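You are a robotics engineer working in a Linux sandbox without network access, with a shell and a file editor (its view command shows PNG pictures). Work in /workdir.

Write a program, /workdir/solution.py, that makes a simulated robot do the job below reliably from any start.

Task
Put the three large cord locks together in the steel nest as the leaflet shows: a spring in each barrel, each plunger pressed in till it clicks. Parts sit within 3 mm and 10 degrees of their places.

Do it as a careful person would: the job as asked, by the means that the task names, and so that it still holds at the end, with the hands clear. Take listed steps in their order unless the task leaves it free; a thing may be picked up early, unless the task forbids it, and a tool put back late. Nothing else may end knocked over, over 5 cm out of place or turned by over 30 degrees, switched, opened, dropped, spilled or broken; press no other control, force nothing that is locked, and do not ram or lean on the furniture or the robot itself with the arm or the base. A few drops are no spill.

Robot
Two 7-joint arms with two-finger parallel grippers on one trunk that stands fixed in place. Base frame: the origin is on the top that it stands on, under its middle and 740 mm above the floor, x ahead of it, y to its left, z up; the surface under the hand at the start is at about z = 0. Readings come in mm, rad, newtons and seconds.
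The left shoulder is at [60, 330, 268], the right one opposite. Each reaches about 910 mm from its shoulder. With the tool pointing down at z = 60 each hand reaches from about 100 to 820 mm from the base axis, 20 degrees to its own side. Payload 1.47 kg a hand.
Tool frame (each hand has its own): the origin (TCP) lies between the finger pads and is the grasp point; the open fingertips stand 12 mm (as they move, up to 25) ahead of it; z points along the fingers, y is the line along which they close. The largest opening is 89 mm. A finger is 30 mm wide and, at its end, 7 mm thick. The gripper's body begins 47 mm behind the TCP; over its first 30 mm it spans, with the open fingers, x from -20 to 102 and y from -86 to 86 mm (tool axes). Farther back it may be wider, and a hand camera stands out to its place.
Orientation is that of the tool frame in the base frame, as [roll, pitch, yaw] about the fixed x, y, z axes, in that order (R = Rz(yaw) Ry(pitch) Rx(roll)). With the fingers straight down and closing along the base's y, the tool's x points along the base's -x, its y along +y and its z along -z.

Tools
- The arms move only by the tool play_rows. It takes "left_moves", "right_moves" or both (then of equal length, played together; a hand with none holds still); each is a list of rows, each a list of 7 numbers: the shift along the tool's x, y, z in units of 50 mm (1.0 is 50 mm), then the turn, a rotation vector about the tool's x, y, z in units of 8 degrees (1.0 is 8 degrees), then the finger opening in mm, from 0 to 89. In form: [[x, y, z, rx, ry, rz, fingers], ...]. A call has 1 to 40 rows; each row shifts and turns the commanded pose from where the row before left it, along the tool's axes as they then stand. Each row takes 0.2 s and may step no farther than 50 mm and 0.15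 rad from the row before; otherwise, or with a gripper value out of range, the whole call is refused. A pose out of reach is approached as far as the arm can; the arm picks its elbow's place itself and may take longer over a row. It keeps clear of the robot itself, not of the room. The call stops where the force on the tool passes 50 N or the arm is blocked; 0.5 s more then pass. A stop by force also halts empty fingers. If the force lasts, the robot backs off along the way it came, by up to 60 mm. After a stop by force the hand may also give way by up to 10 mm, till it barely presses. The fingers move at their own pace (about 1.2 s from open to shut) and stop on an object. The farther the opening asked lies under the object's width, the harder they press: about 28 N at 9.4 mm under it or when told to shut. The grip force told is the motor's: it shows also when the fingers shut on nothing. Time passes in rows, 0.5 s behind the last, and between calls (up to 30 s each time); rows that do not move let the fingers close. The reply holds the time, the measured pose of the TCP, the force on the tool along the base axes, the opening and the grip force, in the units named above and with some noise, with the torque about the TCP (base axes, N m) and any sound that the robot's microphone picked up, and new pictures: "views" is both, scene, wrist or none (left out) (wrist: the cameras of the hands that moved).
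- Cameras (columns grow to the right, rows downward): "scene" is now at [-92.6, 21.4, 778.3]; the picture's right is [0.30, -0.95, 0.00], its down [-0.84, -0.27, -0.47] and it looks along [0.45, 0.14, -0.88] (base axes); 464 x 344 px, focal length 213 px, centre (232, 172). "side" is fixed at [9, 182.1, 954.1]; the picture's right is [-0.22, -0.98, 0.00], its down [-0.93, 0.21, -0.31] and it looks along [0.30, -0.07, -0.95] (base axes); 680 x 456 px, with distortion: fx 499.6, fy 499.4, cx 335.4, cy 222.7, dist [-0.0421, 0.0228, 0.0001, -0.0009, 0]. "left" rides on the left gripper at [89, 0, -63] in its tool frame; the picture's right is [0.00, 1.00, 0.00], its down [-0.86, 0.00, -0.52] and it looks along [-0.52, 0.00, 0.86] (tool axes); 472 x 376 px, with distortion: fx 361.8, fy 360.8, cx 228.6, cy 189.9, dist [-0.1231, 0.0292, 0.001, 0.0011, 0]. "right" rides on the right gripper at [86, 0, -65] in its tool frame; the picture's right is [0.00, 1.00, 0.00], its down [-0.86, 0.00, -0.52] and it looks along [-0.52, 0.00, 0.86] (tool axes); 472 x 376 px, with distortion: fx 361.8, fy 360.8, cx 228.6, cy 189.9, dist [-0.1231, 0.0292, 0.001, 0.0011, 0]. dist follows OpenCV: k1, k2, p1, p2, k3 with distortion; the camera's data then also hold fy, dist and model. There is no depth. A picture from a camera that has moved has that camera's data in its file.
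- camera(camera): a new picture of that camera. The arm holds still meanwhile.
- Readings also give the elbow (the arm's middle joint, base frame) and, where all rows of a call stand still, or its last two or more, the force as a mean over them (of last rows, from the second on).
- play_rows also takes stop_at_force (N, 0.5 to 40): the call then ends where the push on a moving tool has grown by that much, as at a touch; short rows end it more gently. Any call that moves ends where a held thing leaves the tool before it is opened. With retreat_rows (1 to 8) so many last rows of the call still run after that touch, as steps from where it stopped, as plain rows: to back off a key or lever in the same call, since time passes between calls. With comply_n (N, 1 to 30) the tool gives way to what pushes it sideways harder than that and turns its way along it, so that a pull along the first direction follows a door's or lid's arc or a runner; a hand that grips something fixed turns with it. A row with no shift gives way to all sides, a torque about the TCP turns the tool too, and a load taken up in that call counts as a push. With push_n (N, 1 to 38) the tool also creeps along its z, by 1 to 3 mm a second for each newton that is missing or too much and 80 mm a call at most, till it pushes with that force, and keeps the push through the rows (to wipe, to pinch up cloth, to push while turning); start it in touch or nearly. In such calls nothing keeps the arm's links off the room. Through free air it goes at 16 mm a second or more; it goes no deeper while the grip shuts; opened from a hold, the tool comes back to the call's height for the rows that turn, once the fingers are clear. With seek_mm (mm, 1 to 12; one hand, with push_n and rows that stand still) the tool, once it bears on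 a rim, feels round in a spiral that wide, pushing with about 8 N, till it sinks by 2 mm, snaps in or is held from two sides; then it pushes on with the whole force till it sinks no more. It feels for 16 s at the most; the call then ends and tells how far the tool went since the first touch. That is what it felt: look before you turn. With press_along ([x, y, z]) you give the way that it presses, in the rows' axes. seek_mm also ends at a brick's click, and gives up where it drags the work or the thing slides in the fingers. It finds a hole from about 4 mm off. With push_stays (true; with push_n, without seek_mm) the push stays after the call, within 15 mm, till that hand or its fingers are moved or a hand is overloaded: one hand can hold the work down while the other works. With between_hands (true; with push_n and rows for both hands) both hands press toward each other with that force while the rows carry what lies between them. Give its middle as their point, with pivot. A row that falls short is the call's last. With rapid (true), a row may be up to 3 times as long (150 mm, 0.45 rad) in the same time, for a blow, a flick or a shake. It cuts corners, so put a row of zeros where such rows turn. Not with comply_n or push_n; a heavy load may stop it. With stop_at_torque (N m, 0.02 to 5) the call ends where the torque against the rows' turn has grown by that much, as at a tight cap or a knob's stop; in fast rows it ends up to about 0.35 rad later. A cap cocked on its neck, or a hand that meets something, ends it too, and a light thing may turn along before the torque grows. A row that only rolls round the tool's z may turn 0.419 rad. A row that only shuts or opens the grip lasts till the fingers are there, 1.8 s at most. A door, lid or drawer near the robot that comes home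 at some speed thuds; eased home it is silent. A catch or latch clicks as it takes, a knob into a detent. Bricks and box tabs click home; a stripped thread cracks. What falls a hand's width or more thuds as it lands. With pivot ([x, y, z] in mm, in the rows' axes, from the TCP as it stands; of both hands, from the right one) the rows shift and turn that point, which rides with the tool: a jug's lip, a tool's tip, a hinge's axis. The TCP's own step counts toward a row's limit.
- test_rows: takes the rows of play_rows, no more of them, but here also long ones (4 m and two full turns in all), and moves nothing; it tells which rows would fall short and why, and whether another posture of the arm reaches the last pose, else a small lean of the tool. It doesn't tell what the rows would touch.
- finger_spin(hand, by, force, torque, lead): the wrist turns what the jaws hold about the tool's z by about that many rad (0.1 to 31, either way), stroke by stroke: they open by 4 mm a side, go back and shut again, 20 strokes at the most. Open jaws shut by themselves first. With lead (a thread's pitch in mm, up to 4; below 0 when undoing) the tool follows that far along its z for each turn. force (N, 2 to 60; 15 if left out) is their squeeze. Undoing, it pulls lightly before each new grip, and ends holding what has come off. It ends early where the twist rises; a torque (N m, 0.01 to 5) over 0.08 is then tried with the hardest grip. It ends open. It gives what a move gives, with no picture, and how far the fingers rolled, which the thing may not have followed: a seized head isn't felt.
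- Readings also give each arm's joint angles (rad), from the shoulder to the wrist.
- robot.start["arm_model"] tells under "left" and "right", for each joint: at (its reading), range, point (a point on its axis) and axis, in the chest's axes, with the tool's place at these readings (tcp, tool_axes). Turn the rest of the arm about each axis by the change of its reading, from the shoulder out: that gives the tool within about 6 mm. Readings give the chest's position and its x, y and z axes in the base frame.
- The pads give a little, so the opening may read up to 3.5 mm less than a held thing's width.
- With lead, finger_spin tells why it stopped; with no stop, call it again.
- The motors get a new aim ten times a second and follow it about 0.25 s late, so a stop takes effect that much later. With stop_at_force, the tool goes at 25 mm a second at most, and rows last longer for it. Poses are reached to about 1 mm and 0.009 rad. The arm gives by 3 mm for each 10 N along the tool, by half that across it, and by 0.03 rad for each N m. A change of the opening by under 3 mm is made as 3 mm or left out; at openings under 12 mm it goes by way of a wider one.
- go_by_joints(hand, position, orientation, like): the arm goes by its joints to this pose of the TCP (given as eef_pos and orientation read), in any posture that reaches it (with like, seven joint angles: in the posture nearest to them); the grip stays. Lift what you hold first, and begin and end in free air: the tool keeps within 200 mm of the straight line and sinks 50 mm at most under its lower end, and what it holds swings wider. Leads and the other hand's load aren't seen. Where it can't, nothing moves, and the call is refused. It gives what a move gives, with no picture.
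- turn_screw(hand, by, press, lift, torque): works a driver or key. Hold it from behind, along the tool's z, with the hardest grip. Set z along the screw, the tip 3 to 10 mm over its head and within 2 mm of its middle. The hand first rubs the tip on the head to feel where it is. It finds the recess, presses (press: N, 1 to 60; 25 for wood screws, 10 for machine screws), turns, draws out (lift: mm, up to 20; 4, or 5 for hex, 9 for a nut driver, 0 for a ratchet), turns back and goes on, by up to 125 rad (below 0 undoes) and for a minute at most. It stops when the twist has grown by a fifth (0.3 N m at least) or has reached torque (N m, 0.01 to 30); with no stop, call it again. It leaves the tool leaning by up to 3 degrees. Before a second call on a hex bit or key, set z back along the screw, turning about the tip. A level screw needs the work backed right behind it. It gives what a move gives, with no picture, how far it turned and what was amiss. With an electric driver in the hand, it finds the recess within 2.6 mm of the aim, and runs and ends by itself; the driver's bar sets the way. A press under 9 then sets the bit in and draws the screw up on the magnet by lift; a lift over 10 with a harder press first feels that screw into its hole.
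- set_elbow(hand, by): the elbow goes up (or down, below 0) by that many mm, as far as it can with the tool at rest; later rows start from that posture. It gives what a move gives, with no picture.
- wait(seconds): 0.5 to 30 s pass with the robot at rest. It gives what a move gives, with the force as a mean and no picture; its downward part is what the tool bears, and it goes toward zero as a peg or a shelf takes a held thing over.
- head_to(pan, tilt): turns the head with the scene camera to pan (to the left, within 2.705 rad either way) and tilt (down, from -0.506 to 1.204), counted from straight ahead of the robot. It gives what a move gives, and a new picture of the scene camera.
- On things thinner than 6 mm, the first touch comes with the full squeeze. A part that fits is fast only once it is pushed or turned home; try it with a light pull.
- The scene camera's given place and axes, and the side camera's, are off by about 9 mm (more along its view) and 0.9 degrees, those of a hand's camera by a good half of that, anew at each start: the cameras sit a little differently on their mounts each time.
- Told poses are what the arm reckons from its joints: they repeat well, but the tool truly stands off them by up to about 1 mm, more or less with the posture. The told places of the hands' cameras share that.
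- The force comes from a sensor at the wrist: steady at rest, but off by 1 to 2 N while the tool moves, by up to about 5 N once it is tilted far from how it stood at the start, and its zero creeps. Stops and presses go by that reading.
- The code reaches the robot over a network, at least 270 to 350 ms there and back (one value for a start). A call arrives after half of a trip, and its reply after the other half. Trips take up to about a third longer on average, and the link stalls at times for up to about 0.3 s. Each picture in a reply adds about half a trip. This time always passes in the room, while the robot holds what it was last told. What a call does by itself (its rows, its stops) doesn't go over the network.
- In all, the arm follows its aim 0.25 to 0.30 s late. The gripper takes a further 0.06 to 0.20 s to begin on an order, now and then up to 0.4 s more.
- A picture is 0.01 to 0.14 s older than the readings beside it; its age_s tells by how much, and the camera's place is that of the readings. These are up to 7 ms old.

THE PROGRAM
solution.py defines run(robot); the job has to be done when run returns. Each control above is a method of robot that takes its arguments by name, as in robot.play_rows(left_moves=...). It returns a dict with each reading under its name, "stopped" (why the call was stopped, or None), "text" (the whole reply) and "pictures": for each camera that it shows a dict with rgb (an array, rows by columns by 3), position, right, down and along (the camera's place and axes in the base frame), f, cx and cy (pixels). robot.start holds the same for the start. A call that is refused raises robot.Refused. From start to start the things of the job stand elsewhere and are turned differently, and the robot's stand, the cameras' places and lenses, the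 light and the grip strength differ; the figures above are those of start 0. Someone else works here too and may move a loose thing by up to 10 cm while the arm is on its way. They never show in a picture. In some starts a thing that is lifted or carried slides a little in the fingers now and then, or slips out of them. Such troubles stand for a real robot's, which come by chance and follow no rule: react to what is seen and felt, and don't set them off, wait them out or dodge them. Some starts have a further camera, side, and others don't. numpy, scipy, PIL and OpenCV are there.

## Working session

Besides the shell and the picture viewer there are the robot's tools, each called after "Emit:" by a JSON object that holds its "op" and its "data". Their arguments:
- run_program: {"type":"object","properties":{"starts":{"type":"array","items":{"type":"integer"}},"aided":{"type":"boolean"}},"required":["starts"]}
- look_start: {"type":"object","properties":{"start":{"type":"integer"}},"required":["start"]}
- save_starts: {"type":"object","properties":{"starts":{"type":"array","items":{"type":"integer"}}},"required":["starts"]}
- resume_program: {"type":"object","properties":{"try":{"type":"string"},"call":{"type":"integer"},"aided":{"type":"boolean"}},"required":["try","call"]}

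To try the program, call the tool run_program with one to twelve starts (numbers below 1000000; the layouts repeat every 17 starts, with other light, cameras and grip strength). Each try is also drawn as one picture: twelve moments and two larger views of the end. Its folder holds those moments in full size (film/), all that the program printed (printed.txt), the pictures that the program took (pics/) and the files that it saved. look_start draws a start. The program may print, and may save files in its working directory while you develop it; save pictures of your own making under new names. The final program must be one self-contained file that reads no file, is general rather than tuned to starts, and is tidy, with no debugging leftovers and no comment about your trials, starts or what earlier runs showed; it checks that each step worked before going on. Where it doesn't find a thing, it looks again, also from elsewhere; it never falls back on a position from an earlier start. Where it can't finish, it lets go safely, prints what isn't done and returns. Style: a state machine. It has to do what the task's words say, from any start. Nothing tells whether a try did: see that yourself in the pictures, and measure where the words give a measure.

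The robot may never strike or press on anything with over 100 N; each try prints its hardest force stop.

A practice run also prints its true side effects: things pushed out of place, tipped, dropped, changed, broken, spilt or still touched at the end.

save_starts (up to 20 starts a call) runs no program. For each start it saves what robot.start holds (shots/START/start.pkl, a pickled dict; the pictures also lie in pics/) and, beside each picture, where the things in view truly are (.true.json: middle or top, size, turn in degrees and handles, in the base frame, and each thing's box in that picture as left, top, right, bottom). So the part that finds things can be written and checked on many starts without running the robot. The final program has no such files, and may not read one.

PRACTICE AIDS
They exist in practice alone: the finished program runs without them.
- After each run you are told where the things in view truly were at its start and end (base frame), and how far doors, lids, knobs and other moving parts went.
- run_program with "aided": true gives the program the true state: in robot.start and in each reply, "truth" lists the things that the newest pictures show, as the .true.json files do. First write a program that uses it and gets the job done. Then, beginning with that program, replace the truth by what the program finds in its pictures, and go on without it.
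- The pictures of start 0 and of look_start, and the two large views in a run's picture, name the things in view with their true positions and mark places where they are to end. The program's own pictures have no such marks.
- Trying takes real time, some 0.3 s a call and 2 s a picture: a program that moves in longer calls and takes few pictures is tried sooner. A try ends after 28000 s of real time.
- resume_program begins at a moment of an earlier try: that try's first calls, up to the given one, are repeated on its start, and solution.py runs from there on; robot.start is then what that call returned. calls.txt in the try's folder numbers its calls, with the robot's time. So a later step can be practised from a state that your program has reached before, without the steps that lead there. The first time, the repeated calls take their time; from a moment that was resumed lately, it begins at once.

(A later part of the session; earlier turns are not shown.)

```bash
cd /workdir && cat src/00_head.py src/10_geom.py src/20_arm.py src/25_shapes.py
```

```text
"""Assemble three cord locks in the steel nest: barrels, then springs, then plungers pressed till they click.

Lengths are in mm and angles in rad. Poses are 4 x 4 matrices in the robot's base frame unless named otherwise.
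"""
import itertools
import math
from dataclasses import dataclass, replace
from functools import cached_property, lru_cache

import cv2
import numpy as np
from scipy import ndimage
from scipy.spatial.transform import Rotation

SIDES = ("left", "right")
UP = np.array([0.0, 0.0, 1.0])
rad = math.radians


class Setback(Exception):
    """A step did not work; the state machine looks again and retries."""


# ---------------------------------------------------------------- geometry

def axis_turn(angle, i, j):
    m = np.zeros(np.shape(angle) + (3, 3))
    m[..., 3 - i - j, 3 - i - j] = 1
    m[..., i, i] = m[..., j, j] = np.cos(angle)
    m[..., j, i] = np.sin(angle)
    m[..., i, j] = -np.sin(angle)
    return m


def rot_x(angle):
    return axis_turn(angle, 1, 2)


def rot_y(angle):
    return axis_turn(angle, 2, 0)


def rot_z(angle):
    return axis_turn(angle, 0, 1)


def from_rotvec(vector):
    return cv2.Rodrigues(np.asarray(vector, float))[0]


def to_rotvec(matrix):
    return cv2.Rodrigues(np.ascontiguousarray(matrix))[0].ravel()


def wrap(angle):
    return (angle + np.pi) % (2 * np.pi) - np.pi


def norm(v):
    return np.linalg.norm(v, axis=-1)


def unit(v):
    return v / (norm(v)[..., None] + 1e-12)


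def frame(turn=np.eye(3), place=(0, 0, 0)):
    pose = np.eye(4)
    pose[:3, :3], pose[:3, 3] = turn, place
    return pose


def shift(x=0.0, y=0.0, z=0.0):
    return frame(place=(x, y, z))


def planar(x, y, yaw, z=0.0):
    return frame(rot_z(yaw), (x, y, z))


def twist(six):
    """The pose given by a shift and a rotation vector."""
    return frame(from_rotvec(six[3:6]), six[:3])


def inv(pose):
    return frame(pose[:3, :3].T, -pose[:3, :3].T @ pose[:3, 3])


def apply(pose, points):
    return np.asarray(points, float) @ pose[:3, :3].T + pose[:3, 3]


def yaw_of(pose):
    return math.atan2(pose[1, 0], pose[0, 0])


def gap_between(a, b):
    """Distance and angle from one pose to another."""
    return norm(a[:3, 3] - b[:3, 3]), norm(to_rotvec(a[:3, :3].T @ b[:3, :3]))


def between(a, b, share):
    turn = a[:3, :3] @ from_rotvec(share * to_rotvec(a[:3, :3].T @ b[:3, :3]))
    return frame(turn, a[:3, 3] + share * (b[:3, 3] - a[:3, 3]))


def tool_turn(yaw, pitch=0.0):
    """Fingers down. Yaw is the heading from the camera to the fingers; pitch raises the camera's side."""
    return rot_z(yaw) @ rot_y(pitch) @ np.diag([-1.0, 1.0, -1.0])


def oblong(length, width, z, radius):
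    """A level loop: a rectangle with round corners."""
    t = np.linspace(0, np.pi / 2, 7)
    q = np.stack([length / 2 - radius + radius * np.cos(t), width / 2 - radius + radius * np.sin(t)], 1)
    return np.c_[np.vstack([q, q[::-1] * [-1, 1], -q, q[::-1] * [1, -1]]), np.full(28, float(z))]


def oval(length, width, z, power=2.5):
    """A level loop: an ellipse, squarer for powers above two."""
    t = np.linspace(0, 2 * np.pi, 32, endpoint=False)
    radius = (np.abs(np.cos(t)) ** power + np.abs(np.sin(t)) ** power) ** (-1 / power)
    return np.c_[length / 2 * radius * np.cos(t), width / 2 * radius * np.sin(t), np.full(32, float(z))]


def prism(*loops):
    return np.vstack([oval(*loop) for loop in loops])


def corners(xs, ys, zs):
    return np.array(list(itertools.product(xs, ys, zs)), float)


# ---------------------------------------------------------------- the arms

# Spheres round the right arm's links: link, centre from the link's origin with all joints at zero, radius.
LINK_SPHERES = np.array([
    (0, 0, 15, 0, 56), (1, 0, 80, 0, 56), (1, 0, 80, 70, 52), (1, 0, 50, 130, 52), (1, 0, 0, 170, 50),
    (2, 0, 0, 230, 48), (2, 25, 0, 265, 48), (2, 52, -15, 293, 52), (3, 0, -80, 0, 56), (3, -35, -80, 45, 52),
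    (3, -70, -75, 90, 52), (3, -77, -30, 110, 48), (3, -77, 0, 150, 45), (4, 0, 0, -150, 44), (4, 0, -20, -105, 42),
    (4, 0, -58, -60, 38), (4, 0, -62, 0, 44), (5, 0, 0, 0, 48), (5, -40, 0, 0, 44), (5, -76, 0, 0, 52),
    (5, -76, 0, 60, 44)], float)
# Spheres round the gripper's body, its camera and the block on its back, in the tool frame.
PALM_SPHERES = np.array([
    (0, 0, -150, 42), (0, 14, -112, 41), (0, -14, -112, 41), (0, 28, -78, 30), (0, -28, -78, 30), (0, 0, -78, 30),
    (89, 0, -69, 23), (72, 0, -96, 14), (52, 0, -120, 16),
    (-47, 10, -88, 10), (-47, -10, -88, 10), (-47, 10, -110, 10), (-47, -10, -110, 10)], float)
FULL_OPENING = 89.0


def tip_reach(opening):
    """How far the fingertips stand ahead of the TCP; they swing on 55 mm links."""
    return math.sqrt(55 ** 2 - (opening / 2 - 9) ** 2) - 30.0


@lru_cache(maxsize=None)
def finger_spheres(opening):
    tip, half = tip_reach(opening), opening / 2
    one = [(x, half + 3.5, tip - 3.5 - z, 3.5) for x in (-12.5, -6.25, 0, 6.25, 12.5) for z in (0, 8, 17, 26, 35)]
    one += [(0, half + 6.5, tip - z, 7.8) for z in (14.5, 26, 38)]
    one += [(0, half + 12, tip - 52, 18), (0, half + 27, tip - 68, 19), (0, half / 2 + 36, -68, 21)]
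    return np.vstack([one, np.array(one) * [1, -1, 1, 1]])


def finger_solids(opening):
    """The pad, plate and rib of each finger as convex solids in the tool frame."""
    tip, solids = tip_reach(opening), []
    for width, radius, inner, outer, back in ((29.2, 2.7, 0, 2.05, 1.2), (31.9, 3.85, 2.05, 6.9, 0),
                                              (15.6, 7.8, 6.9, 13.9, 6.8)):
        x, z, _ = oblong(width, 100, 0, radius).T
        z = np.maximum(z + tip - back - 50, tip - 42)
        for side in (1, -1):
            solids.append(np.vstack([np.c_[x, np.full(28, side * (opening / 2 + y)), z] for y in (inner, outer)]))
    return solids


class Arm:
    """Kinematics of one arm: seven joints that turn about z and y in turn."""

    def __init__(self, start, side):
        model = start["arm_model"][side]
        chest, origin = np.array(start["chest axes"]).T, np.array(start["chest position"])
        points = np.vstack([model["point"], model["tcp"]]) @ chest.T + origin
        axes = unit(np.array(model["axis"]) @ chest.T)
        tool = chest @ np.array(model["tool_axes"]).T
        for i in reversed(range(7)):
            back = from_rotvec(-axes[i] * model["at"][i])
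            points[i + 1:] = (points[i + 1:] - points[i]) @ back.T + points[i]
            axes[i + 1:] = axes[i + 1:] @ back.T
            tool = back @ tool
        self.sign = np.sign(axes.sum(1))
        self.limits = np.array(model["range"])
        self.shoulder, self.tool = points[0], np.round(tool)
        self.upper, self.fore, self.hand = ((points[j] - points[i]) * [1, 0, 1] for i, j in ((0, 3), (3, 4), (4, 7)))
        self.sphere_link = LINK_SPHERES[:, 0].astype(int)
        self.sphere_place = LINK_SPHERES[:, 1:4] * [1, self.sign[0], 1]

    def links(self, q):
        """Turn and origin of each link; the last origin is the TCP."""
        turns, turn = [], np.eye(3)
        for i in range(7):
            turn = turn @ (rot_y if i % 2 else rot_z)(q[..., i] * self.sign[i])
            turns.append(turn)
        shoulder = np.broadcast_to(self.shoulder, q.shape[:-1] + (3,))
        elbow = shoulder + turns[2] @ self.upper
        wrist = elbow + turns[3] @ self.fore
        origins = [shoulder, shoulder, shoulder, elbow, wrist, wrist, wrist + turns[5] @ self.hand]
        return np.stack(turns, -3), np.stack(origins, -2)

    def pose(self, q):
        turns, origins = self.links(q)
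        return frame(turns[6] @ self.tool, origins[6])

    def spheres(self, q, on_tool):
        """Centres and radii of the link spheres followed by those given in the tool frame."""
        turns, origins = self.links(q)
        links = origins[..., self.sphere_link, :] + np.einsum(
            "...kij,kj->...ki", turns[..., self.sphere_link, :, :], self.sphere_place)
        tool = origins[..., 6:, :] + on_tool[:, :3] @ np.swapaxes(turns[..., 6, :, :] @ self.tool, -1, -2)
        return np.concatenate([links, tool], -2), np.r_[LINK_SPHERES[:, 4], on_tool[:, 3]]

    def room_to_limits(self, q):
        return np.minimum(q - self.limits[:, 0], self.limits[:, 1] - q)

    def postures(self, pose):
        """The joint angles that reach a pose, one set for each angle of the last joint, and their elbow swivels."""
        q7 = np.tile(np.arange(-2.8, 2.801, 0.02), 2)
        branch = np.repeat([1, -1], len(q7) // 2)
        link6 = pose[:3, :3] @ self.tool.T @ rot_z(-q7)
        reach = pose[:3, 3] - link6 @ self.hand - self.shoulder
        upper, fore = norm(self.upper), norm(self.fore)
        with np.errstate(invalid="ignore", divide="ignore"):
            q4 = np.arccos((norm(reach) ** 2 - upper ** 2 - fore ** 2) / (2 * upper * fore))
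            q4 += math.atan2(*self.upper[::2]) - math.atan2(*self.fore[::2])
            along3 = unit(self.upper + rot_y(q4) @ self.fore)
            side3 = np.broadcast_to([0.0, 1.0, 0.0], along3.shape)
            out3 = np.cross(along3, side3)
            along = unit(reach)
            side = unit(np.cross(UP, along))
            out = np.cross(along, side)
            axis5, axis6 = rot_y(q4)[:, :, 2], link6[:, :, 1]
            a, b = (out * axis6).sum(1), (side * axis6).sum(1)
            c = -(axis5 * along3).sum(1) * (along * axis6).sum(1) / (axis5 * out3).sum(1)
            swivel = wrap(np.arctan2(b, a) + branch * np.arccos(c / np.hypot(a, b)))
        out = np.cos(swivel)[:, None] * out + np.sin(swivel)[:, None] * side
        link3 = np.stack([along, out, np.cross(out, along)], -1) @ np.stack([along3, out3, side3], -2)
        wrist = np.swapaxes(link3 @ rot_y(q4), -1, -2) @ link6
        q = np.stack([np.arctan2(link3[:, 1, 2], link3[:, 0, 2]), np.arccos(np.clip(link3[:, 2, 2], -1, 1)),
                      np.arctan2(link3[:, 2, 1], -link3[:, 2, 0]), q4, np.arctan2(-wrist[:, 0, 1], wrist[:, 1, 1]),
                      np.arctan2(-wrist[:, 2, 0], wrist[:, 2, 2]), q7], 1)
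        leaning_back = np.c_[wrap(q[:, 0] + np.pi), -q[:, 1], wrap(q[:, 2] + np.pi), q[:, 3:]]
        q, swivel = np.vstack([q, leaning_back]) * self.sign, np.tile(swivel, 2)
        good = (self.room_to_limits(q) > 0.08).all(1) & (np.abs(swivel) < 1.2)
        return q[good], swivel[good]

    def awkwardness(self, q, swivel):
        near_limit = np.maximum(0.5 - self.room_to_limits(q), 0) * [1, 1, 1, 0.5, 1, 1, 1]
        stretched = np.maximum(0.95 - q[:, 3], 0)
        wrist_in_line = np.maximum(0.35 - np.abs(q[:, 5]), 0)
        return (1.5 * swivel ** 2 + 0.12 * q[:, 2] ** 2 + 0.1 * q[:, 4] ** 2 + 8 * (near_limit ** 2).sum(1)
                + 8 * stretched ** 2 + 8 * wrist_in_line ** 2 + 0.3 * (q[:, 5] < 0))

    def follow(self, q, goal):
        """The postures on a straight move with the least joint motion, or None if a joint runs out."""
        start = self.pose(q)
        distance, angle = gap_between(start, goal)
        steps, path = max(1, math.ceil(max(distance / 8, angle / 0.1))), [q]
        for step in range(1, steps + 1):
            aim = between(start, goal, step / steps)
            for _ in range(2):
                turns, origins = self.links(q)
                axes = np.array([turns[i, :, 1 if i % 2 else 2] * self.sign[i] for i in range(7)])
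                jacobian = np.vstack([np.cross(axes, origins[6] - origins).T / 300, axes.T])
                miss = np.r_[(aim[:3, 3] - origins[6]) / 300, to_rotvec(aim[:3, :3] @ (turns[6] @ self.tool).T)]
                q = q + jacobian.T @ np.linalg.solve(jacobian @ jacobian.T + 1e-4 * np.eye(6), miss)
            path.append(q)
        path = np.array(path)
        if norm(miss) > 0.01 or self.room_to_limits(path).min() < 0.04 or np.abs(np.diff(path, axis=0)).max() > 0.3:
            return None
        return path


# ---------------------------------------------------------------- the parts and the obstacles

NEST_LENGTH, NEST_WIDTH, NEST_TOP = 169.3, 43.7, 20.0
POCKET_PITCH, POCKET_FLOOR = 42.0, 6.0
RACK_TOP = 18.0
LEAFLET_WIDTH, LEAFLET_HEIGHT, LEAFLET_DEPTH, LEAFLET_LEAN = 420.0, 265.0, 193.0, rad(30)

# Weights on red, green and blue that make a thing brighter than what lies round it.
CUE_STEEL = (-0.5, 0.0, 1.0)
CUE_BLUE = (-0.7, -0.3, 0.6)
CUE_DARK = (-0.5, -0.5, 0.0)
CUE_HOLLOW = (0.0, -0.5, -0.5)


class Box:
    """An obstacle, with the margin to keep from it."""

    def __init__(self, pose, xs, ys, zs, margin):
        self.corners = apply(pose, corners(xs, ys, zs))
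        self.pose = frame(pose[:3, :3], self.corners.mean(0))
        self.half, self.margin = np.ptp([xs, ys, zs], axis=1) / 2, margin

    def with_margin(self, margin):
        return Box(self.pose, *np.c_[-self.half, self.half], margin)

    def spans(self, point, border=0.0):
        """Whether a point lies over or under the box."""
        return (np.abs(apply(inv(self.pose), point)[:2]) < self.half[:2] - border).all()

    def grown(self, by):
        return apply(self.pose, corners(*np.c_[-self.half - by, self.half + by]))


def centred(size):
    return -size / 2, size / 2


class Obstacles:
    def __init__(self, boxes, spheres=np.zeros((0, 4))):
        backs = [inv(box.pose) for box in boxes] + [shift(*-sphere[:3]) for sphere in spheres]
        self.backs = np.vstack([back[:3] for back in backs])
        self.halves = np.vstack([[box.half for box in boxes], np.zeros((len(spheres), 3))]).ravel()
        self.margins = np.r_[[box.margin for box in boxes], spheres[:, 3]]

    def room(self, centres, radii):
        """The least gap between a set of spheres and the obstacles, margins taken off."""
        outside = np.maximum(np.abs(centres @ self.backs[:, :3].T + self.backs[:, 3]) - self.halves, 0) ** 2
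        gaps = np.sqrt(outside[..., 0::3] + outside[..., 1::3] + outside[..., 2::3]) - self.margins
        return (gaps.min(-1) - radii).min(-1)


class Shape:
    """A kind of part. Its frame has the foot at the origin, z up as assembled and x along the oval's length."""

    def __init__(self, name, solids, cue, bite, station, slopes=(0, 0), openings=()):
        self.name, self.solids, self.cue, self.openings = name, solids, cue, openings
        self.bite = bite          # how far the fingers reach down a standing part
        self.station = station    # how far from its top a lying part is pinched
        points = np.vstack(solids)
        self.length, self.width, self.height = np.ptp(points, axis=0)
        turns = {"upright": np.eye(3), "inverted": rot_x(np.pi),
                 "flat": rot_y(np.pi / 2 - slopes[0]) @ rot_z(np.pi / 2), "edge": rot_y(np.pi / 2 - slopes[1])}
        self.rests = {}
        for rest, turn in turns.items():
            middle = turn @ UP * self.height / 2
            self.rests[rest] = frame(turn, (-middle[0], -middle[1], -(points @ turn.T)[:, 2].min()))

    def at(self, pose):
        return [apply(pose, solid) for solid in self.solids]

    def box(self, pose, margin=1.0):
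        return Box(pose, centred(self.length), centred(self.width), (0, self.height), margin)


def barrel_openings():
    """The mouth, the two slots and the four cord holes: each one's rim and the way it faces."""
    slot = corners([9.75], (-1.5, 1.5), (20, 30))
    x, z, _ = oval(7.3, 7.3, 0, 2).T
    holes = [np.c_[x, 7.32 * (1 - np.abs(x / 9.85) ** 2.5) ** 0.4, z + level] for level in (18, 28)]
    sides = [(slot, np.array([1, 0, 0]))] + [(hole, np.array([0, 1, 0])) for hole in holes]
    return [(oval(12.8, 9.2, 34.9), UP)] + sides + [(rim * [-1, -1, 1], -facing) for rim, facing in sides]


BARREL = Shape("barrel", [prism((17.1, 12.05, 0), (19.7, 14.65, 1.3), (19.7, 14.65, 35.05), (18, 12.95, 35.9))],
               CUE_BLUE, bite=11.0, station=5.0, openings=barrel_openings())
SPRING = Shape("spring", [prism((7.8, 7.8, 0, 2), (7.8, 7.8, 13.6, 2))], CUE_STEEL, bite=6.0, station=2.5)
PLUNGER = Shape("plunger", [prism((9.3, 6.1, 0), (11.65, 8.45, 1.2), (11.65, 8.45, 22.1)),
                            prism((17.8, 13.6, 22.1), (17.8, 13.6, 29.15), (15.2, 11, 30.45))],
                CUE_BLUE, bite=7.5, station=5.3, slopes=(rad(6.3), rad(8)))
LEAFLET_ORDER = (BARREL, SPRING, PLUNGER)
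MOUTH = POCKET_FLOOR + BARREL.height
BORE_FLOOR = POCKET_FLOOR + 4.7
SEATS = {BARREL: POCKET_FLOOR, SPRING: BORE_FLOOR, PLUNGER: BORE_FLOOR + SPRING.height}    # where each foot comes to rest


@dataclass(eq=False)
class Part:
    """A loose part: how it rests and where. A lying part's top points along the x of its spot."""
    shape: Shape
    rest: str
    spot: np.ndarray
    seen_from: float = math.inf

    @property
    def pose(self):
        return self.spot @ self.shape.rests[self.rest]

    @property
    def solids(self):
        return self.shape.at(self.pose)

    @property
    def middle(self):
        return apply(self.pose, UP * self.shape.height / 2)

    @property
    def lying(self):
        return self.rest in ("flat", "edge")

    def __str__(self):
        return f"{self.shape.name} ({self.rest}) at ({self.spot[0, 3]:.0f}, {self.spot[1, 3]:.0f})"


TRUNK = [Box(np.eye(4), centred(104), centred(104), (0, 90), 5), Box(np.eye(4), (-115, 80), centred(56), (85, 112), 4),
         Box(np.eye(4), (-130, 22), centred(56), (112, 900), 15)]
ARM_FOOT = [prism((136, 136, 0, 2), (136, 136, 14, 2)), prism((110, 110, 0, 2), (110, 110, 230, 2))]
TABLE = Box(np.eye(4), centred(4000), centred(4000), (-500, 0), 0)
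POCKET_RIM = oval(24.2, 17.7, 0)
NEST_RIM = oblong(NEST_LENGTH, NEST_WIDTH, NEST_TOP, 3.2)


def leaflet_panels(pose, margin=6.0):
    """The two sides of the folded card; the pose lies on the middle of its front foot."""
    ridge = LEAFLET_HEIGHT * math.tan(LEAFLET_LEAN)
    back_lean = math.atan2(LEAFLET_DEPTH - ridge, LEAFLET_HEIGHT)
    return [Box(pose @ frame(rot_x(-lean), (0, foot, 0)), centred(LEAFLET_WIDTH), (0, 1),
                (0, LEAFLET_HEIGHT / math.cos(lean)), margin)
            for foot, lean in ((0, LEAFLET_LEAN), (LEAFLET_DEPTH, -back_lean))]
```

```bash
cd /workdir && cat src/30_view.py src/40_find.py src/50_bench.py
```

```text
# ---------------------------------------------------------------- pictures and outline fitting

class View:
    """One picture with its lens. `told` is the camera's given pose and `pose` the corrected one."""

    def __init__(self, picture, hand=None):
        self.rgb = np.asarray(picture["rgb"], np.float32)
        axes = np.array([picture["right"], picture["down"], picture["along"]], float).T
        self.told = frame(Rotation.from_matrix(axes).as_matrix(), picture["position"])
        self.focal = np.array([picture["f"], picture.get("fy", picture["f"])], float)
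        self.centre = np.array([picture["cx"], picture["cy"]], float)
        self.distortion = np.array(picture.get("dist", np.zeros(5)), float)
        self.size = np.array(self.rgb.shape[1::-1])
        self.hand = hand
        self.opening = hand.opening if hand else None
        self.robot_solids, self.load_solids = [], []

    @property
    def pose(self):
        return self.told @ self.hand.correction if self.hand else self.told

    @property
    def tool(self):
        return self.told @ inv(self.hand.mount)

    def pixels(self, seen):
        """Pixels of points given in the camera's frame."""
        x, y = seen[..., 0] / seen[..., 2], seen[..., 1] / seen[..., 2]
        k1, k2, p1, p2, k3 = self.distortion
        r = x * x + y * y
        gain = 1 + r * (k1 + r * (k2 + r * k3))
        bent = [x * gain + 2 * p1 * x * y + p2 * (r + 2 * x * x), y * gain + p1 * (r + 2 * y * y) + 2 * p2 * x * y]
        return np.stack(bent, -1) * self.focal + self.centre

    def project(self, points):
        """Pixels of points in the base frame; those far out of view land at (-100, -100)."""
        seen = apply(inv(self.pose), points)
        ahead = seen[..., 2:] > np.maximum(norm(seen[..., :2])[..., None] / 1.8, 5)
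        return np.where(ahead, self.pixels(np.where(ahead, seen, 1.0)), -100.0)

    def shows(self, points, border=5):
        uv = self.project(points)
        return ((uv > border) & (uv < self.size - 1 - border)).all(-1)

    def on_level(self, uv, z):
        """Where the rays through these pixels meet the level z."""
        uv = np.asarray(uv, float)
        ray = np.concatenate([(uv - self.centre) / self.focal, np.ones_like(uv[..., :1])], -1)
        for _ in range(8):
            ray[..., :2] += (uv - self.pixels(ray)) / self.focal
        ray, eye = ray @ self.pose[:3, :3].T, self.pose[:3, 3]
        return eye + ray * (z - eye[2]) / np.minimum(ray[..., 2:], -0.02)

    def sample(self, image, points, outside=0.0):
        uv = self.project(points).astype(np.float32)
        flat = uv if uv.ndim == 3 else uv.reshape(1, -1, 2)
        values = cv2.remap(image.astype(np.float32), flat, None, cv2.INTER_LINEAR, borderValue=outside)
        return values.reshape(uv.shape[:-1] + image.shape[2:])

    def mask(self, solids, grow=0):
        """The pixels that convex solids in the base frame cover."""
        mask = np.zeros(self.rgb.shape[:2], np.uint8)
        for solid in solids:
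            seen = apply(inv(self.pose), solid)
            if seen[:, 2].max() < 10:
                continue
            seen[:, 2] = np.maximum(seen[:, 2], 10)
            polygon = hull_of(seen)[1] / HULL_SCALE
            t = np.linspace(0, 1, 12, endpoint=False)[:, None]
            rim = (polygon[:, None] * (1 - t) + np.roll(polygon, -1, 0)[:, None] * t).reshape(-1, 2)
            rim = rim / np.maximum(norm(rim)[:, None] / 1.8, 1)
            cv2.fillPoly(mask, [np.round(self.pixels(np.c_[rim, np.ones(len(rim))]) * 8).astype(np.int32)], 1, shift=3)
        if grow:
            mask = cv2.dilate(mask, cv2.getStructuringElement(cv2.MORPH_ELLIPSE, (2 * grow + 1,) * 2))
        return mask > 0

    def finger_solids(self):
        """What of its own gripper a hand's camera sees, in the base frame."""
        if not self.hand:
            return []
        half, tip = self.opening / 2, tip_reach(self.opening)
        roots = [corners((-17, 19), (s * half, s * (half + 45)), (tip - 38, tip - 60)) for s in (1, -1)]
        return [apply(self.tool, solid) for solid in finger_solids(self.opening) + roots]

    @cached_property
    def tones(self):
        """Logs of blue over green, red over green and green, each less that of the table's wood."""
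        r, g, b = np.log(cv2.GaussianBlur(self.rgb, (0, 0), 0.7) + 8).transpose(2, 0, 1)
        tones = np.dstack([b - g, r - g, g])
        wood = (b - g < -0.45) & (r - g > 0)
        return tones - (np.median(tones[wood], 0) if wood.mean() > 0.02 else np.float32([-0.7, 0.17, 5.0]))


HULL_SCALE = 360.0


def hull_of(seen):
    """Indices and undistorted picture places of the corners of a solid's outline."""
    flat = (seen[:, :2] / seen[:, 2:] * HULL_SCALE).astype(np.float32)
    order = cv2.convexHull(flat, returnPoints=False).ravel()
    return order, flat[order]


def depth_inside(polygon, points):
    edge = unit(np.roll(polygon, -1, 0) - polygon)
    return ((points[:, None] - polygon) * edge[:, ::-1] * [-1, 1]).sum(2).min(1)


def outline(view, solids, blockers):
    """Marks along the visible outline of convex solids: two corner indices, the share between, pixel and normal."""
    if min(solid[:, 2].min() for solid in solids) < 5:
        return [np.zeros(0)] * 5
    hulls = [hull_of(solid) for solid in solids]
    covers = [hull_of(solid)[1] for solid in blockers if solid[:, 2].min() > 5]
    marks, first = [], 0
    for k, (order, polygon) in enumerate(hulls):
        run = np.r_[0, np.cumsum(norm(np.roll(polygon, -1, 0) - polygon))]
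        count = int(np.clip(run[-1] / 2.5, 12, 400))
        at = (np.arange(count) + 0.5) * run[-1] / count
        edge = np.searchsorted(run, at) - 1
        i, j = order[edge], order[(edge + 1) % len(order)]
        a, b = solids[k][i], solids[k][j]
        share = (at - run[edge]) / (run[edge + 1] - run[edge])
        share = (share * a[:, 2] / (share * a[:, 2] + (1 - share) * b[:, 2]))[:, None]
        seen = a + share * (b - a)
        flat, uv = seen[:, :2] / seen[:, 2:] * HULL_SCALE, view.pixels(seen)
        normal = unit(view.pixels(seen + 0.01 * (b - a)) - uv)[:, ::-1] * [1, -1]
        keep = ((uv > 4) & (uv < view.size - 5)).all(1) & (norm(flat) < 1.2 * HULL_SCALE)
        for other, (_, polygon) in enumerate(hulls):
            if other != k:
                keep &= depth_inside(polygon, flat) < -1.5
        for polygon in covers:
            keep &= depth_inside(polygon, flat) < -3
        marks.append([v[keep] for v in (i + first, j + first, share, uv, normal)])
        first += len(solids[k])
    return [np.concatenate(v) for v in zip(*marks)]


def find_edges(cue, uv, normal, reach):
    """For each mark, how far out along its normal the cue drops, and by how much."""
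    t = np.arange(-reach - 2.0, reach + 2.01, 0.5)
    line, side = uv[:, None] + t[:, None] * normal[:, None], (normal[:, ::-1] * [1, -1])[:, None]
    profile = np.mean([cv2.remap(cue, (line + s * side).astype(np.float32), None, cv2.INTER_CUBIC,
                                 borderMode=cv2.BORDER_REPLICATE) for s in (-1, 0, 1)], 0)
    drop, t = (profile[:, :-4] + profile[:, 1:-3] - profile[:, 3:-1] - profile[:, 4:]) / 2, t[2:-2]
    inner = drop[:, 1:-1]
    peaks = inner * ((inner >= drop[:, :-2]) & (inner >= drop[:, 2:]) & (inner > 0))
    best, rows = np.argmax(peaks * np.exp(-(t[1:-1] / reach) ** 2), 1), np.arange(len(uv))
    before, peak, after = (drop[rows, best + k] for k in range(3))
    fine = np.clip(0.5 * (after - before) / np.maximum(2 * peak - before - after, 1e-6), -1, 1)
    return t[best + 1] + 0.5 * fine, peaks[rows, best]


class Sight:
    """An outline to look for: `solids` and `blockers` map the fit's parameters to solids in the camera's frame.

    The cue is a grey picture, or the weights on red, green and blue that make one, in which the thing is bright.
    """

    def __init__(self, view, cue, solids, blockers=lambda x: (), weight=1.0, contrast=8.0):
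        self.view, self.solids, self.blockers = view, solids, blockers
        self.cue = np.float32(cue) if np.ndim(cue) == 2 else view.rgb @ np.float32(cue)
        self.weight, self.contrast = weight, contrast
        self.marks = self.hits = 0

    @property
    def match(self):
        return self.hits / max(self.marks, 1)


def fit(sights, guess, spread, reaches):
    """The parameters that lay the outlines on the pictures' edges, with `spread` as the guess's uncertainty."""
    guess, spread = np.array(guess, float), np.array(spread, float)
    x, nudges = guess.copy(), np.diag(np.minimum(spread / 100, 1e-3))
    for reach in reaches:
        found = []
        for sight in sights:
            i, j, share, uv, normal = outline(sight.view, sight.solids(x), sight.blockers(x))
            sight.marks, sight.hits = len(uv), 0
            if len(uv):
                offset, drop = find_edges(sight.cue, uv, normal, reach)
                trust = sight.weight * np.clip(drop / sight.contrast - 0.5, 0, 1)
                sight.hits = int(((np.abs(offset) < 1) & (trust > 0)).sum())
                found.append((sight, i, j, share, uv + offset[:, None] * normal, normal, trust))
        if not found:
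            break

        def misses(x):
            each = []
            for sight, i, j, share, uv, normal, _ in found:
                v = np.vstack(sight.solids(x))
                each.append(((sight.view.pixels(v[i] + share * (v[j] - v[i])) - uv) * normal).sum(1))
            return np.concatenate(each)

        miss, trust = misses(x), np.concatenate([f[-1] for f in found])
        jacobian = np.stack([(misses(x + nudge) - miss) / nudge.sum() for nudge in nudges], 1)
        step = np.zeros(len(x))
        for scale in np.geomspace(reach, max(0.6, reach / 5), 6):
            weight = trust / (1 + ((miss + jacobian @ step) / scale) ** 2) ** 2
            step = -np.linalg.solve(jacobian.T @ (weight[:, None] * jacobian) + np.diag(spread ** -2),
                                    jacobian.T @ (weight * miss) + (x - guess) / spread ** 2)
        x = x + step
    return x


# ---------------------------------------------------------------- finding things

CLOSE_LOOK = 260.0    # from this near, a part's openings show


def ramp(values, middle, width):
    return np.clip((values - middle) / width, -1, 1)


def grid(origin, reach, step, z):
    """Points on a level square round a pose: rows run along its y and columns along its x."""
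    x, y = np.meshgrid(*[np.arange(-reach, reach + 0.1, step)] * 2)
    return apply(origin, np.dstack([x, y, np.full_like(x, z)]))


def greyness(view):
    """+1 for steel or paper, -1 for wood and 0 where the robot hides the table."""
    grey = ramp(view.tones[..., 0] - 1.5 * view.tones[..., 1], 0.5, 0.3)
    return grey * ~view.mask(view.robot_solids + view.finger_solids(), 3 if view.hand else 1)


def find_oblong(views, origin, reach, step, z, inner, outer, yaws):
    """The best places for a grey oblong (x and y ranges) that has wood round it as far as `outer`, with scores."""
    points = grid(origin, reach, step, z)
    layers = np.array([view.sample(greyness(view), points) for view in views])
    plan = (layers.sum(0) / np.maximum((layers != 0).sum(0), 1)).astype(np.float32)
    best, best_yaw = np.full(plan.shape, -1.0), np.zeros(plan.shape)
    for yaw in yaws:
        x, y, _ = np.moveaxis(grid(planar(0, 0, -yaw), step * math.ceil(np.abs(outer).max() / step + 4), step, 0), 2, 0)
        inside, near = ((x > xs[0]) & (x < xs[1]) & (y > ys[0]) & (y < ys[1]) for xs, ys in (inner, outer))
        ring = near & ~inside
        score = cv2.filter2D(plan, -1, (inside / inside.sum() - ring / ring.sum()) / 2, borderType=cv2.BORDER_CONSTANT)
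        best_yaw[score > best] = yaw
        best = np.maximum(best, score)
    found = []
    for _ in range(3):
        cell = np.unravel_index(best.argmax(), best.shape)
        found.append((best[cell], planar(*points[cell][:2], yaw_of(origin) + best_yaw[cell])))
        best[norm(points - points[cell]) < 80] = -1
    return found


def find_nest(views, origin, reach, step):
    """Likely poses of the nest, each with its y pointing away from the robot."""
    inner, outer = ((centred(NEST_LENGTH + more), centred(NEST_WIDTH + more)) for more in (0, 36))
    found = find_oblong(views, origin, reach, step, NEST_TOP, inner, outer, np.radians(np.arange(0, 180, 4)))
    return [(score, pose if pose[:3, 1] @ pose[:3, 3] > 0 else pose @ planar(0, 0, np.pi)) for score, pose in found]


def table_extent(views, nest):
    """How far the wood is seen to reach from the nest: to the left, to the right and to the back."""
    step, reach = 10, 1100
    points = grid(nest, reach, step, 0)
    wood, other = (np.sum([sign * view.sample(greyness(view), points) > 0.6 for view in views], 0) for sign in (-1, 1))
    _, labels, stats, _ = cv2.connectedComponentsWithStats(
        cv2.morphologyEx((wood > other).astype(np.uint8), cv2.MORPH_OPEN, np.ones((3, 3), np.uint8)))
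    middle = reach // step
    table = np.isin(labels, [k for k in np.unique(labels[middle - 35:middle + 35, middle - 45:middle + 45]) if k])
    columns, rows = (np.nonzero(table.sum(axis) >= 6)[0] * step - reach for axis in (0, 1))
    return columns.min(), columns.max(), rows.max()


def fit_leaflet(views, nest):
    """The pose of the leaflet's front foot behind the nest, or None."""
    inner, outer = (centred(LEAFLET_WIDTH), (0, 20)), (centred(LEAFLET_WIDTH + 120), (-20, 20))
    score, rough = find_oblong(views, nest @ shift(y=170), 450, 3, 0, inner, outer, np.radians(np.arange(-30, 31, 2)))[0]
    panel = corners(centred(LEAFLET_WIDTH), [0], [0, 150]) @ rot_x(-LEAFLET_LEAN).T
    sights = [Sight(view, CUE_STEEL, lambda x, view=view: [apply(inv(view.pose) @ rough @ planar(*x), panel)],
                    lambda x, view=view: [apply(inv(view.pose), solid) for solid in view.finger_solids()])
              for view in views]
    fine = fit(sights, np.zeros(3), (15, 5, 0.04), (12, 8, 4, 2))
    return rough @ planar(*fine) if score > 0.45 else None


def fit_rack(view, rack, brown, blockers):
    """A rack's box with its sides laid on the picture's edges, if enough of them show."""
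    to_camera, (length, width, height) = inv(view.pose), rack.half

    def box(x):
        return Box(rack.pose @ planar(0, 0, x[4]), (-length - x[0], length + x[1]), (-width - x[2], width + x[3]),
                   (-height, height), 0.6)

    hidden = [apply(to_camera, solid) for solid in blockers]
    sight = Sight(view, 60 * brown, lambda x: [apply(to_camera, box(x).corners)], lambda x: hidden)
    x = fit([sight], np.zeros(5), (2, 2, 2, 2, 0.01), (10, 6, 3, 2))
    return box(x) if sight.hits > 40 and sight.match > 0.5 else rack


def part_sights(view, shape, pose, parameters, blockers, behind=()):
    """A part's outline and then those of its openings that face the camera; `pose` maps parameters to its pose.

    The outline is left out where it runs in front of the solids `behind`, against which it would show badly.
    """
    to_camera = inv(view.pose)
    hidden, dark = ([apply(to_camera, solid) for solid in solids] for solids in (blockers, behind))
    sights = [Sight(view, shape.cue, lambda x: shape.at(to_camera @ pose(x)), lambda x: hidden + dark)]
    eye = apply(inv(pose(np.zeros(parameters))), view.pose[:3, 3])
    rims = [rim for rim, facing in shape.openings if unit(eye - rim.mean(0)) @ facing > 0.3]
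    if rims and norm(eye) < CLOSE_LOOK:
        sights.append(Sight(view, CUE_HOLLOW, lambda x: [apply(to_camera @ pose(x), rim) for rim in rims],
                            lambda x: hidden, weight=2.0, contrast=6.0))
    return sights


def settle(view, part, blockers):
    """Lay a resting part's outlines on the picture's edges; gives the part and how much of each was found."""
    rest = part.shape.rests[part.rest]
    sights = part_sights(view, part.shape, lambda x: part.spot @ planar(*x) @ rest, 3, blockers)
    distance = norm(view.pose[:3, 3] - part.middle)
    wide = 1.5 + 400 / distance
    x = fit(sights, np.zeros(3), (3, 3, 0.3), (wide, 0.7 * wide, 2, 1.5))
    return replace(part, spot=part.spot @ planar(*x), seen_from=distance), [sight.match for sight in sights]


def right_way_round(view, barrel, blockers):
    """A barrel's outline is the same from both ends; its openings tell which end is the mouth."""
    if barrel.lying:
        other = replace(barrel, spot=barrel.spot @ planar(0, 0, np.pi))
    else:
        other = replace(barrel, rest="inverted")
    (first, found), (second, rival) = settle(view, barrel, blockers), settle(view, other, blockers)
    return second if sum(rival[1:]) > sum(found[1:]) + 0.15 * (not barrel.lying) else first


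def guesses(shapes, close):
    """The ways that such parts may rest, with weights for the usual ones. Rare ones count only from close by."""
    weights = {BARREL: {"upright": 1.0, "flat": 0.95, "edge": 0.95}, SPRING: {"upright": 1.0, "flat": 0.93},
               PLUNGER: {"flat": 1.0, "edge": 0.95, "inverted": 0.88, "upright": 0.85}}
    for shape in shapes:
        for rest, weight in weights[shape].items():
            if weight < 0.9 and not close:
                continue
            span = 360 if shape is PLUNGER and rest in ("flat", "edge") else 180
            for yaw in range(0, 1 if (shape, rest) == (SPRING, "upright") else span, 15):
                yield shape, rest, rad(yaw), weight


def identify(view, evidence, blob, shapes, floor, blockers):
    """The resting part that best explains a blob. Evidence is +1 on parts, -1 on bare table and 0 where hidden."""
    rows, columns = np.nonzero(blob)
    centre, slack = np.array([columns.mean(), rows.mean()]), 4 + int(0.3 * max(np.ptp(rows), np.ptp(columns)))
    pad = 200 + slack
    padded = np.pad(evidence * ((evidence < 0) | blob), pad).astype(np.float32)
    best = {}
    for shape, rest, yaw, weight in guesses(shapes, norm(view.on_level(centre, 7) - view.pose[:3, 3]) < CLOSE_LOOK):
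        level = Part(shape, rest, shift(z=floor)).middle[2]
        part = Part(shape, rest, planar(*view.on_level(centre, level)[:2], yaw, floor))
        mask = view.mask(part.solids).astype(np.uint8)
        x, y, w, h = cv2.boundingRect(mask)
        if w:
            window = padded[y + 200:y + h + pad + slack, x + 200:x + w + pad + slack]
            scores = cv2.matchTemplate(window, mask[y:y + h, x:x + w].astype(np.float32), cv2.TM_CCORR)
            _, score, _, offset = cv2.minMaxLoc(scores)
            if score * weight > best.get((shape, rest), (0,))[0]:
                spot = planar(*view.on_level(centre + offset - slack, level)[:2], yaw, floor)
                best[shape, rest] = score * weight, weight, replace(part, spot=spot)
    top, results = max((score for score, _, _ in best.values()), default=0), []
    for score, weight, part in best.values():
        if score > 0.8 * top:
            part, (match, *_) = settle(view, part, blockers)
            cover = padded[pad:-pad, pad:-pad][view.mask(part.solids)]
            hits, misses = cover.clip(0, 1).sum(), -cover.clip(-1, 0).sum()
            results.append((weight * (hits / (evidence[blob].sum() + misses) + 0.3 * match),
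                            hits / max(hits + misses, 1), (hits + misses) / max(len(cover), 1), part))
    _, filled, visible, part = max(results, key=lambda result: result[0], default=(0, 0, 0, None))
    if part and part.shape is BARREL and part.seen_from < CLOSE_LOOK:
        part = right_way_round(view, part, blockers)
    return filled, visible, part


# ---------------------------------------------------------------- what is known of the bench

class Bench:
    """The room, the nest with what is in it, the racks, the leaflet and the loose parts."""
    PLAN_REACH, PLAN_STEP = 600, 2

    def __init__(self, nest, extent):
        self.nest, self.extent, self.plan_origin = nest, extent, nest
        self.leaflet, self.racks, self.loose = None, [], []
        self.puzzles = []             # places where something showed that was not made out
        self.rack_plan = np.zeros((2 * self.PLAN_REACH // self.PLAN_STEP + 1,) * 2, np.uint8)
        self.crowded = set()          # the pockets in which a loose spring may stand
        self.stacks = [{}, {}, {}]    # for each pocket: shape -> pose in the nest's frame

    def pocket(self, index, z=POCKET_FLOOR):
        return self.nest @ shift((index - 1) * POCKET_PITCH, 0, z)

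    def fitted(self):
        """Shape and pose of each part that shows in the nest."""
        return [(shape, self.nest @ pose) for stack in self.stacks for shape, pose in stack.items() if shape is not SPRING]

    def nest_boxes(self):
        return ([Box(self.nest, centred(NEST_LENGTH), centred(NEST_WIDTH), (0, NEST_TOP), 0.5)]
                + [shape.box(pose, 0.5) for shape, pose in self.fitted()])

    def blocks(self):
        return [self.nest_boxes()[0], *self.racks]

    def dark_solids(self):
        """What a dark part shows badly against: the pockets and the other parts."""
        return [*(apply(self.pocket(index, NEST_TOP), POCKET_RIM) for index in range(3)),
                *(solid for shape, pose in self.fitted() for solid in shape.at(pose)),
                *(solid for part in self.loose for solid in part.solids)]

    def boxes(self, without=None):
        """All obstacles. The table stands in a corner, with walls behind it and at its right end."""
        _, right, back = self.extent
        wide, high = centred(3000), (0, 2000)
        boxes = [TABLE, *TRUNK, Box(self.nest, (right, right + 500), wide, high, 20),
                 Box(self.nest, wide, (back, back + 500), high, 20)]
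        if self.leaflet is None:
            return boxes + [Box(self.nest, centred(800), (90, back), (0, LEAFLET_HEIGHT), 10)]
        return (boxes + leaflet_panels(self.leaflet) + self.racks + self.nest_boxes()
                + [part.shape.box(part.pose) for part in self.loose if part is not without])

    def on_table(self, points, border=25):
        x, y, _ = np.moveaxis(apply(inv(self.nest), points), -1, 0)
        left, right, back = self.extent
        return (x > left + border) & (x < right - border) & (np.abs(y) < back - border)

    def covers(self, view):
        """The solids that may hide loose parts in a picture and whose own colours mean nothing."""
        panels = [box.corners for box in leaflet_panels(self.leaflet)]
        return [*view.finger_solids(), *view.robot_solids, *view.load_solids, np.vstack(panels),
                *(solid for shape, pose in self.fitted() for solid in shape.at(pose))]

    def update_racks(self, view, hidden, covers):
        brown = cv2.GaussianBlur(view.tones[..., 0] + 3 * view.tones[..., 1], (0, 0), 1)
        votes = np.where(brown > 0.3, 1.0, -1.0) * ~(hidden | (view.tones[..., 0] > 0.65))
        foot, top = (grid(self.plan_origin, self.PLAN_REACH, self.PLAN_STEP, z) for z in (2, RACK_TOP - 2))
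        near = self.on_table(foot) & (norm(foot - view.pose[:3, 3]) < 1.8 * view.pose[2, 3])
        both = np.minimum(view.sample(votes, foot), view.sample(votes, top)) * near
        self.rack_plan[both > 0.5], self.rack_plan[both < -0.5] = 1, 0
        clean = cv2.morphologyEx(self.rack_plan, cv2.MORPH_CLOSE, np.ones((3, 3), np.uint8))
        clean = cv2.morphologyEx(clean, cv2.MORPH_OPEN, np.ones((7, 7), np.uint8))
        known, self.racks = self.racks, []
        for contour in cv2.findContours(clean, cv2.RETR_EXTERNAL, cv2.CHAIN_APPROX_SIMPLE)[0]:
            centre, size, angle = cv2.minAreaRect(contour * self.PLAN_STEP - self.PLAN_REACH)
            if size[0] * size[1] < 900:
                continue
            rack = Box(self.plan_origin @ planar(*centre, rad(angle)), centred(size[0]), centred(size[1]), (0, RACK_TOP), 3.5)
            for old in known:
                if old.margin < rack.margin and norm(old.corners[:, None] - rack.corners).min(0).max() < 7:
                    rack = old
            if norm(rack.corners - view.pose[:3, 3]).min() < CLOSE_LOOK:
                rack = fit_rack(view, rack, brown, [*covers, *(solid for part in self.loose for solid in part.solids)])
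            self.racks.append(rack)

    def evidence(self, view, hidden):
        """+1 where a picture shows a loose part, -1 on bare table and 0 where it cannot tell."""
        blue, red, _ = view.tones.transpose(2, 0, 1)
        wood = (blue < 0.25).astype(np.float32)
        level = cv2.blur(blue * wood, (61, 61)) / (cv2.blur(wood, (61, 61)) + 1e-3)
        evidence = ramp(blue - level, 0.28, 0.12)
        racks = view.mask([rack.grown(rack.margin) for rack in self.racks], 2)
        evidence = np.where(racks, ramp(blue - red, 0.72, 0.15), evidence)
        nest = view.mask([self.blocks()[0].grown(0.7)], 3)
        evidence = np.where(nest, ramp(blue - red, 1.25, 0.15).clip(0), evidence)
        coarse = cv2.resize(np.dstack(np.meshgrid(*map(np.arange, view.size))).astype(np.float32), (60, 48))
        ground = view.on_level(coarse, 0)
        near = self.on_table(ground) & (norm(ground - view.pose[:3, 3]) < 2.2 * view.pose[2, 3])
        evidence *= ~hidden * cv2.resize(near.astype(np.uint8), tuple(view.size))
        return np.where(ndimage.binary_fill_holes(evidence > 0) & (evidence < 0.5), 0.5, evidence)

    def floor_under(self, view, pixel):
        """The level of the block or the table on which a thing seen at this pixel rests."""
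        tops = [(2 * block.half[2], block) for block in self.blocks()]
        return max((top for top, block in tops if block.spans(view.on_level(pixel, top + 2), 1)), default=0.0)

    def scan(self, view):
        """Bring the racks and loose parts up to date with a picture."""
        measure_nest(view, self)
        covers = self.covers(view)
        hidden = view.mask(covers, 4)
        nest = self.blocks()[0].grown(1.5)
        self.update_racks(view, hidden | view.mask([nest], 3), [*covers, nest])
        evidence = self.evidence(view, hidden)
        plastic = view.tones[..., 0] - view.tones[..., 1] - 0.3 * view.tones[..., 2] > 1.75
        open_ground, kept = evidence.copy(), []
        for part in self.loose:
            mask = view.mask(part.solids)
            cover, whole = evidence[mask], view.shows(np.vstack(part.solids), 0).all()
            if (cover < -0.5).sum() > 0.6 * max(len(cover), 20) and (whole or part.seen_from < 250):
                continue
            clear = whole and (cover != 0).mean() > 0.9
            closer = norm(view.pose[:3, 3] - part.middle) < max(0.9 * part.seen_from, 190)
            kept.append(part)
            if not (clear and closer) and (cover < -0.5).sum() < 0.25 * max(len(cover), 20):
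                open_ground[view.mask(part.solids, 4)] = 0
        self.loose = kept
        self.puzzles = [place for place in self.puzzles
                        if not (view.sample(evidence, place[None]) < -0.5 and norm(place - view.pose[:3, 3]) < CLOSE_LOOK)]
        for _ in range(14):
            count, labels, stats, centres = cv2.connectedComponentsWithStats((open_ground > 0).astype(np.uint8))
            ground = view.on_level(centres[1:], 7)
            areas = stats[1:, 4] * (norm(ground - view.pose[:3, 3]) / view.focal[0]) ** 2
            if count == 1 or areas.max() < 12:
                break
            largest = areas.argmax()
            blob, part = labels == largest + 1, None
            shapes = (BARREL, PLUNGER) if plastic[blob].mean() > 0.15 else (SPRING,)
            if 20 < areas.max() < (260 if SPRING in shapes else 2500):
                floor = self.floor_under(view, centres[largest + 1])
                filled, visible, part = identify(view, open_ground, blob, shapes, floor, covers)
            if part and filled > 0.6 and visible > 0.5:
                self.note(replace(part, seen_from=part.seen_from * (1 if visible > 0.8 else 3)))
                blob &= view.mask(part.solids, 2 + int(600 / part.seen_from))
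            elif all(norm(ground[largest] - other.middle) > 30 for other in self.loose):
                self.puzzles.append(ground[largest])
            open_ground[blob] = 0

    def note(self, new):
        """Take a sighting in, unless a better one of the same place is known."""
        reach = 9 if new.shape is SPRING else 22
        same = [old for old in self.loose
                if (old.shape is SPRING) == (new.shape is SPRING) and norm((old.middle - new.middle)[:2]) < reach]
        if any(new.seen_from > max(1.5 * old.seen_from, 330) for old in same):
            return
        self.loose = [old for old in self.loose if old not in same] + [new]
```

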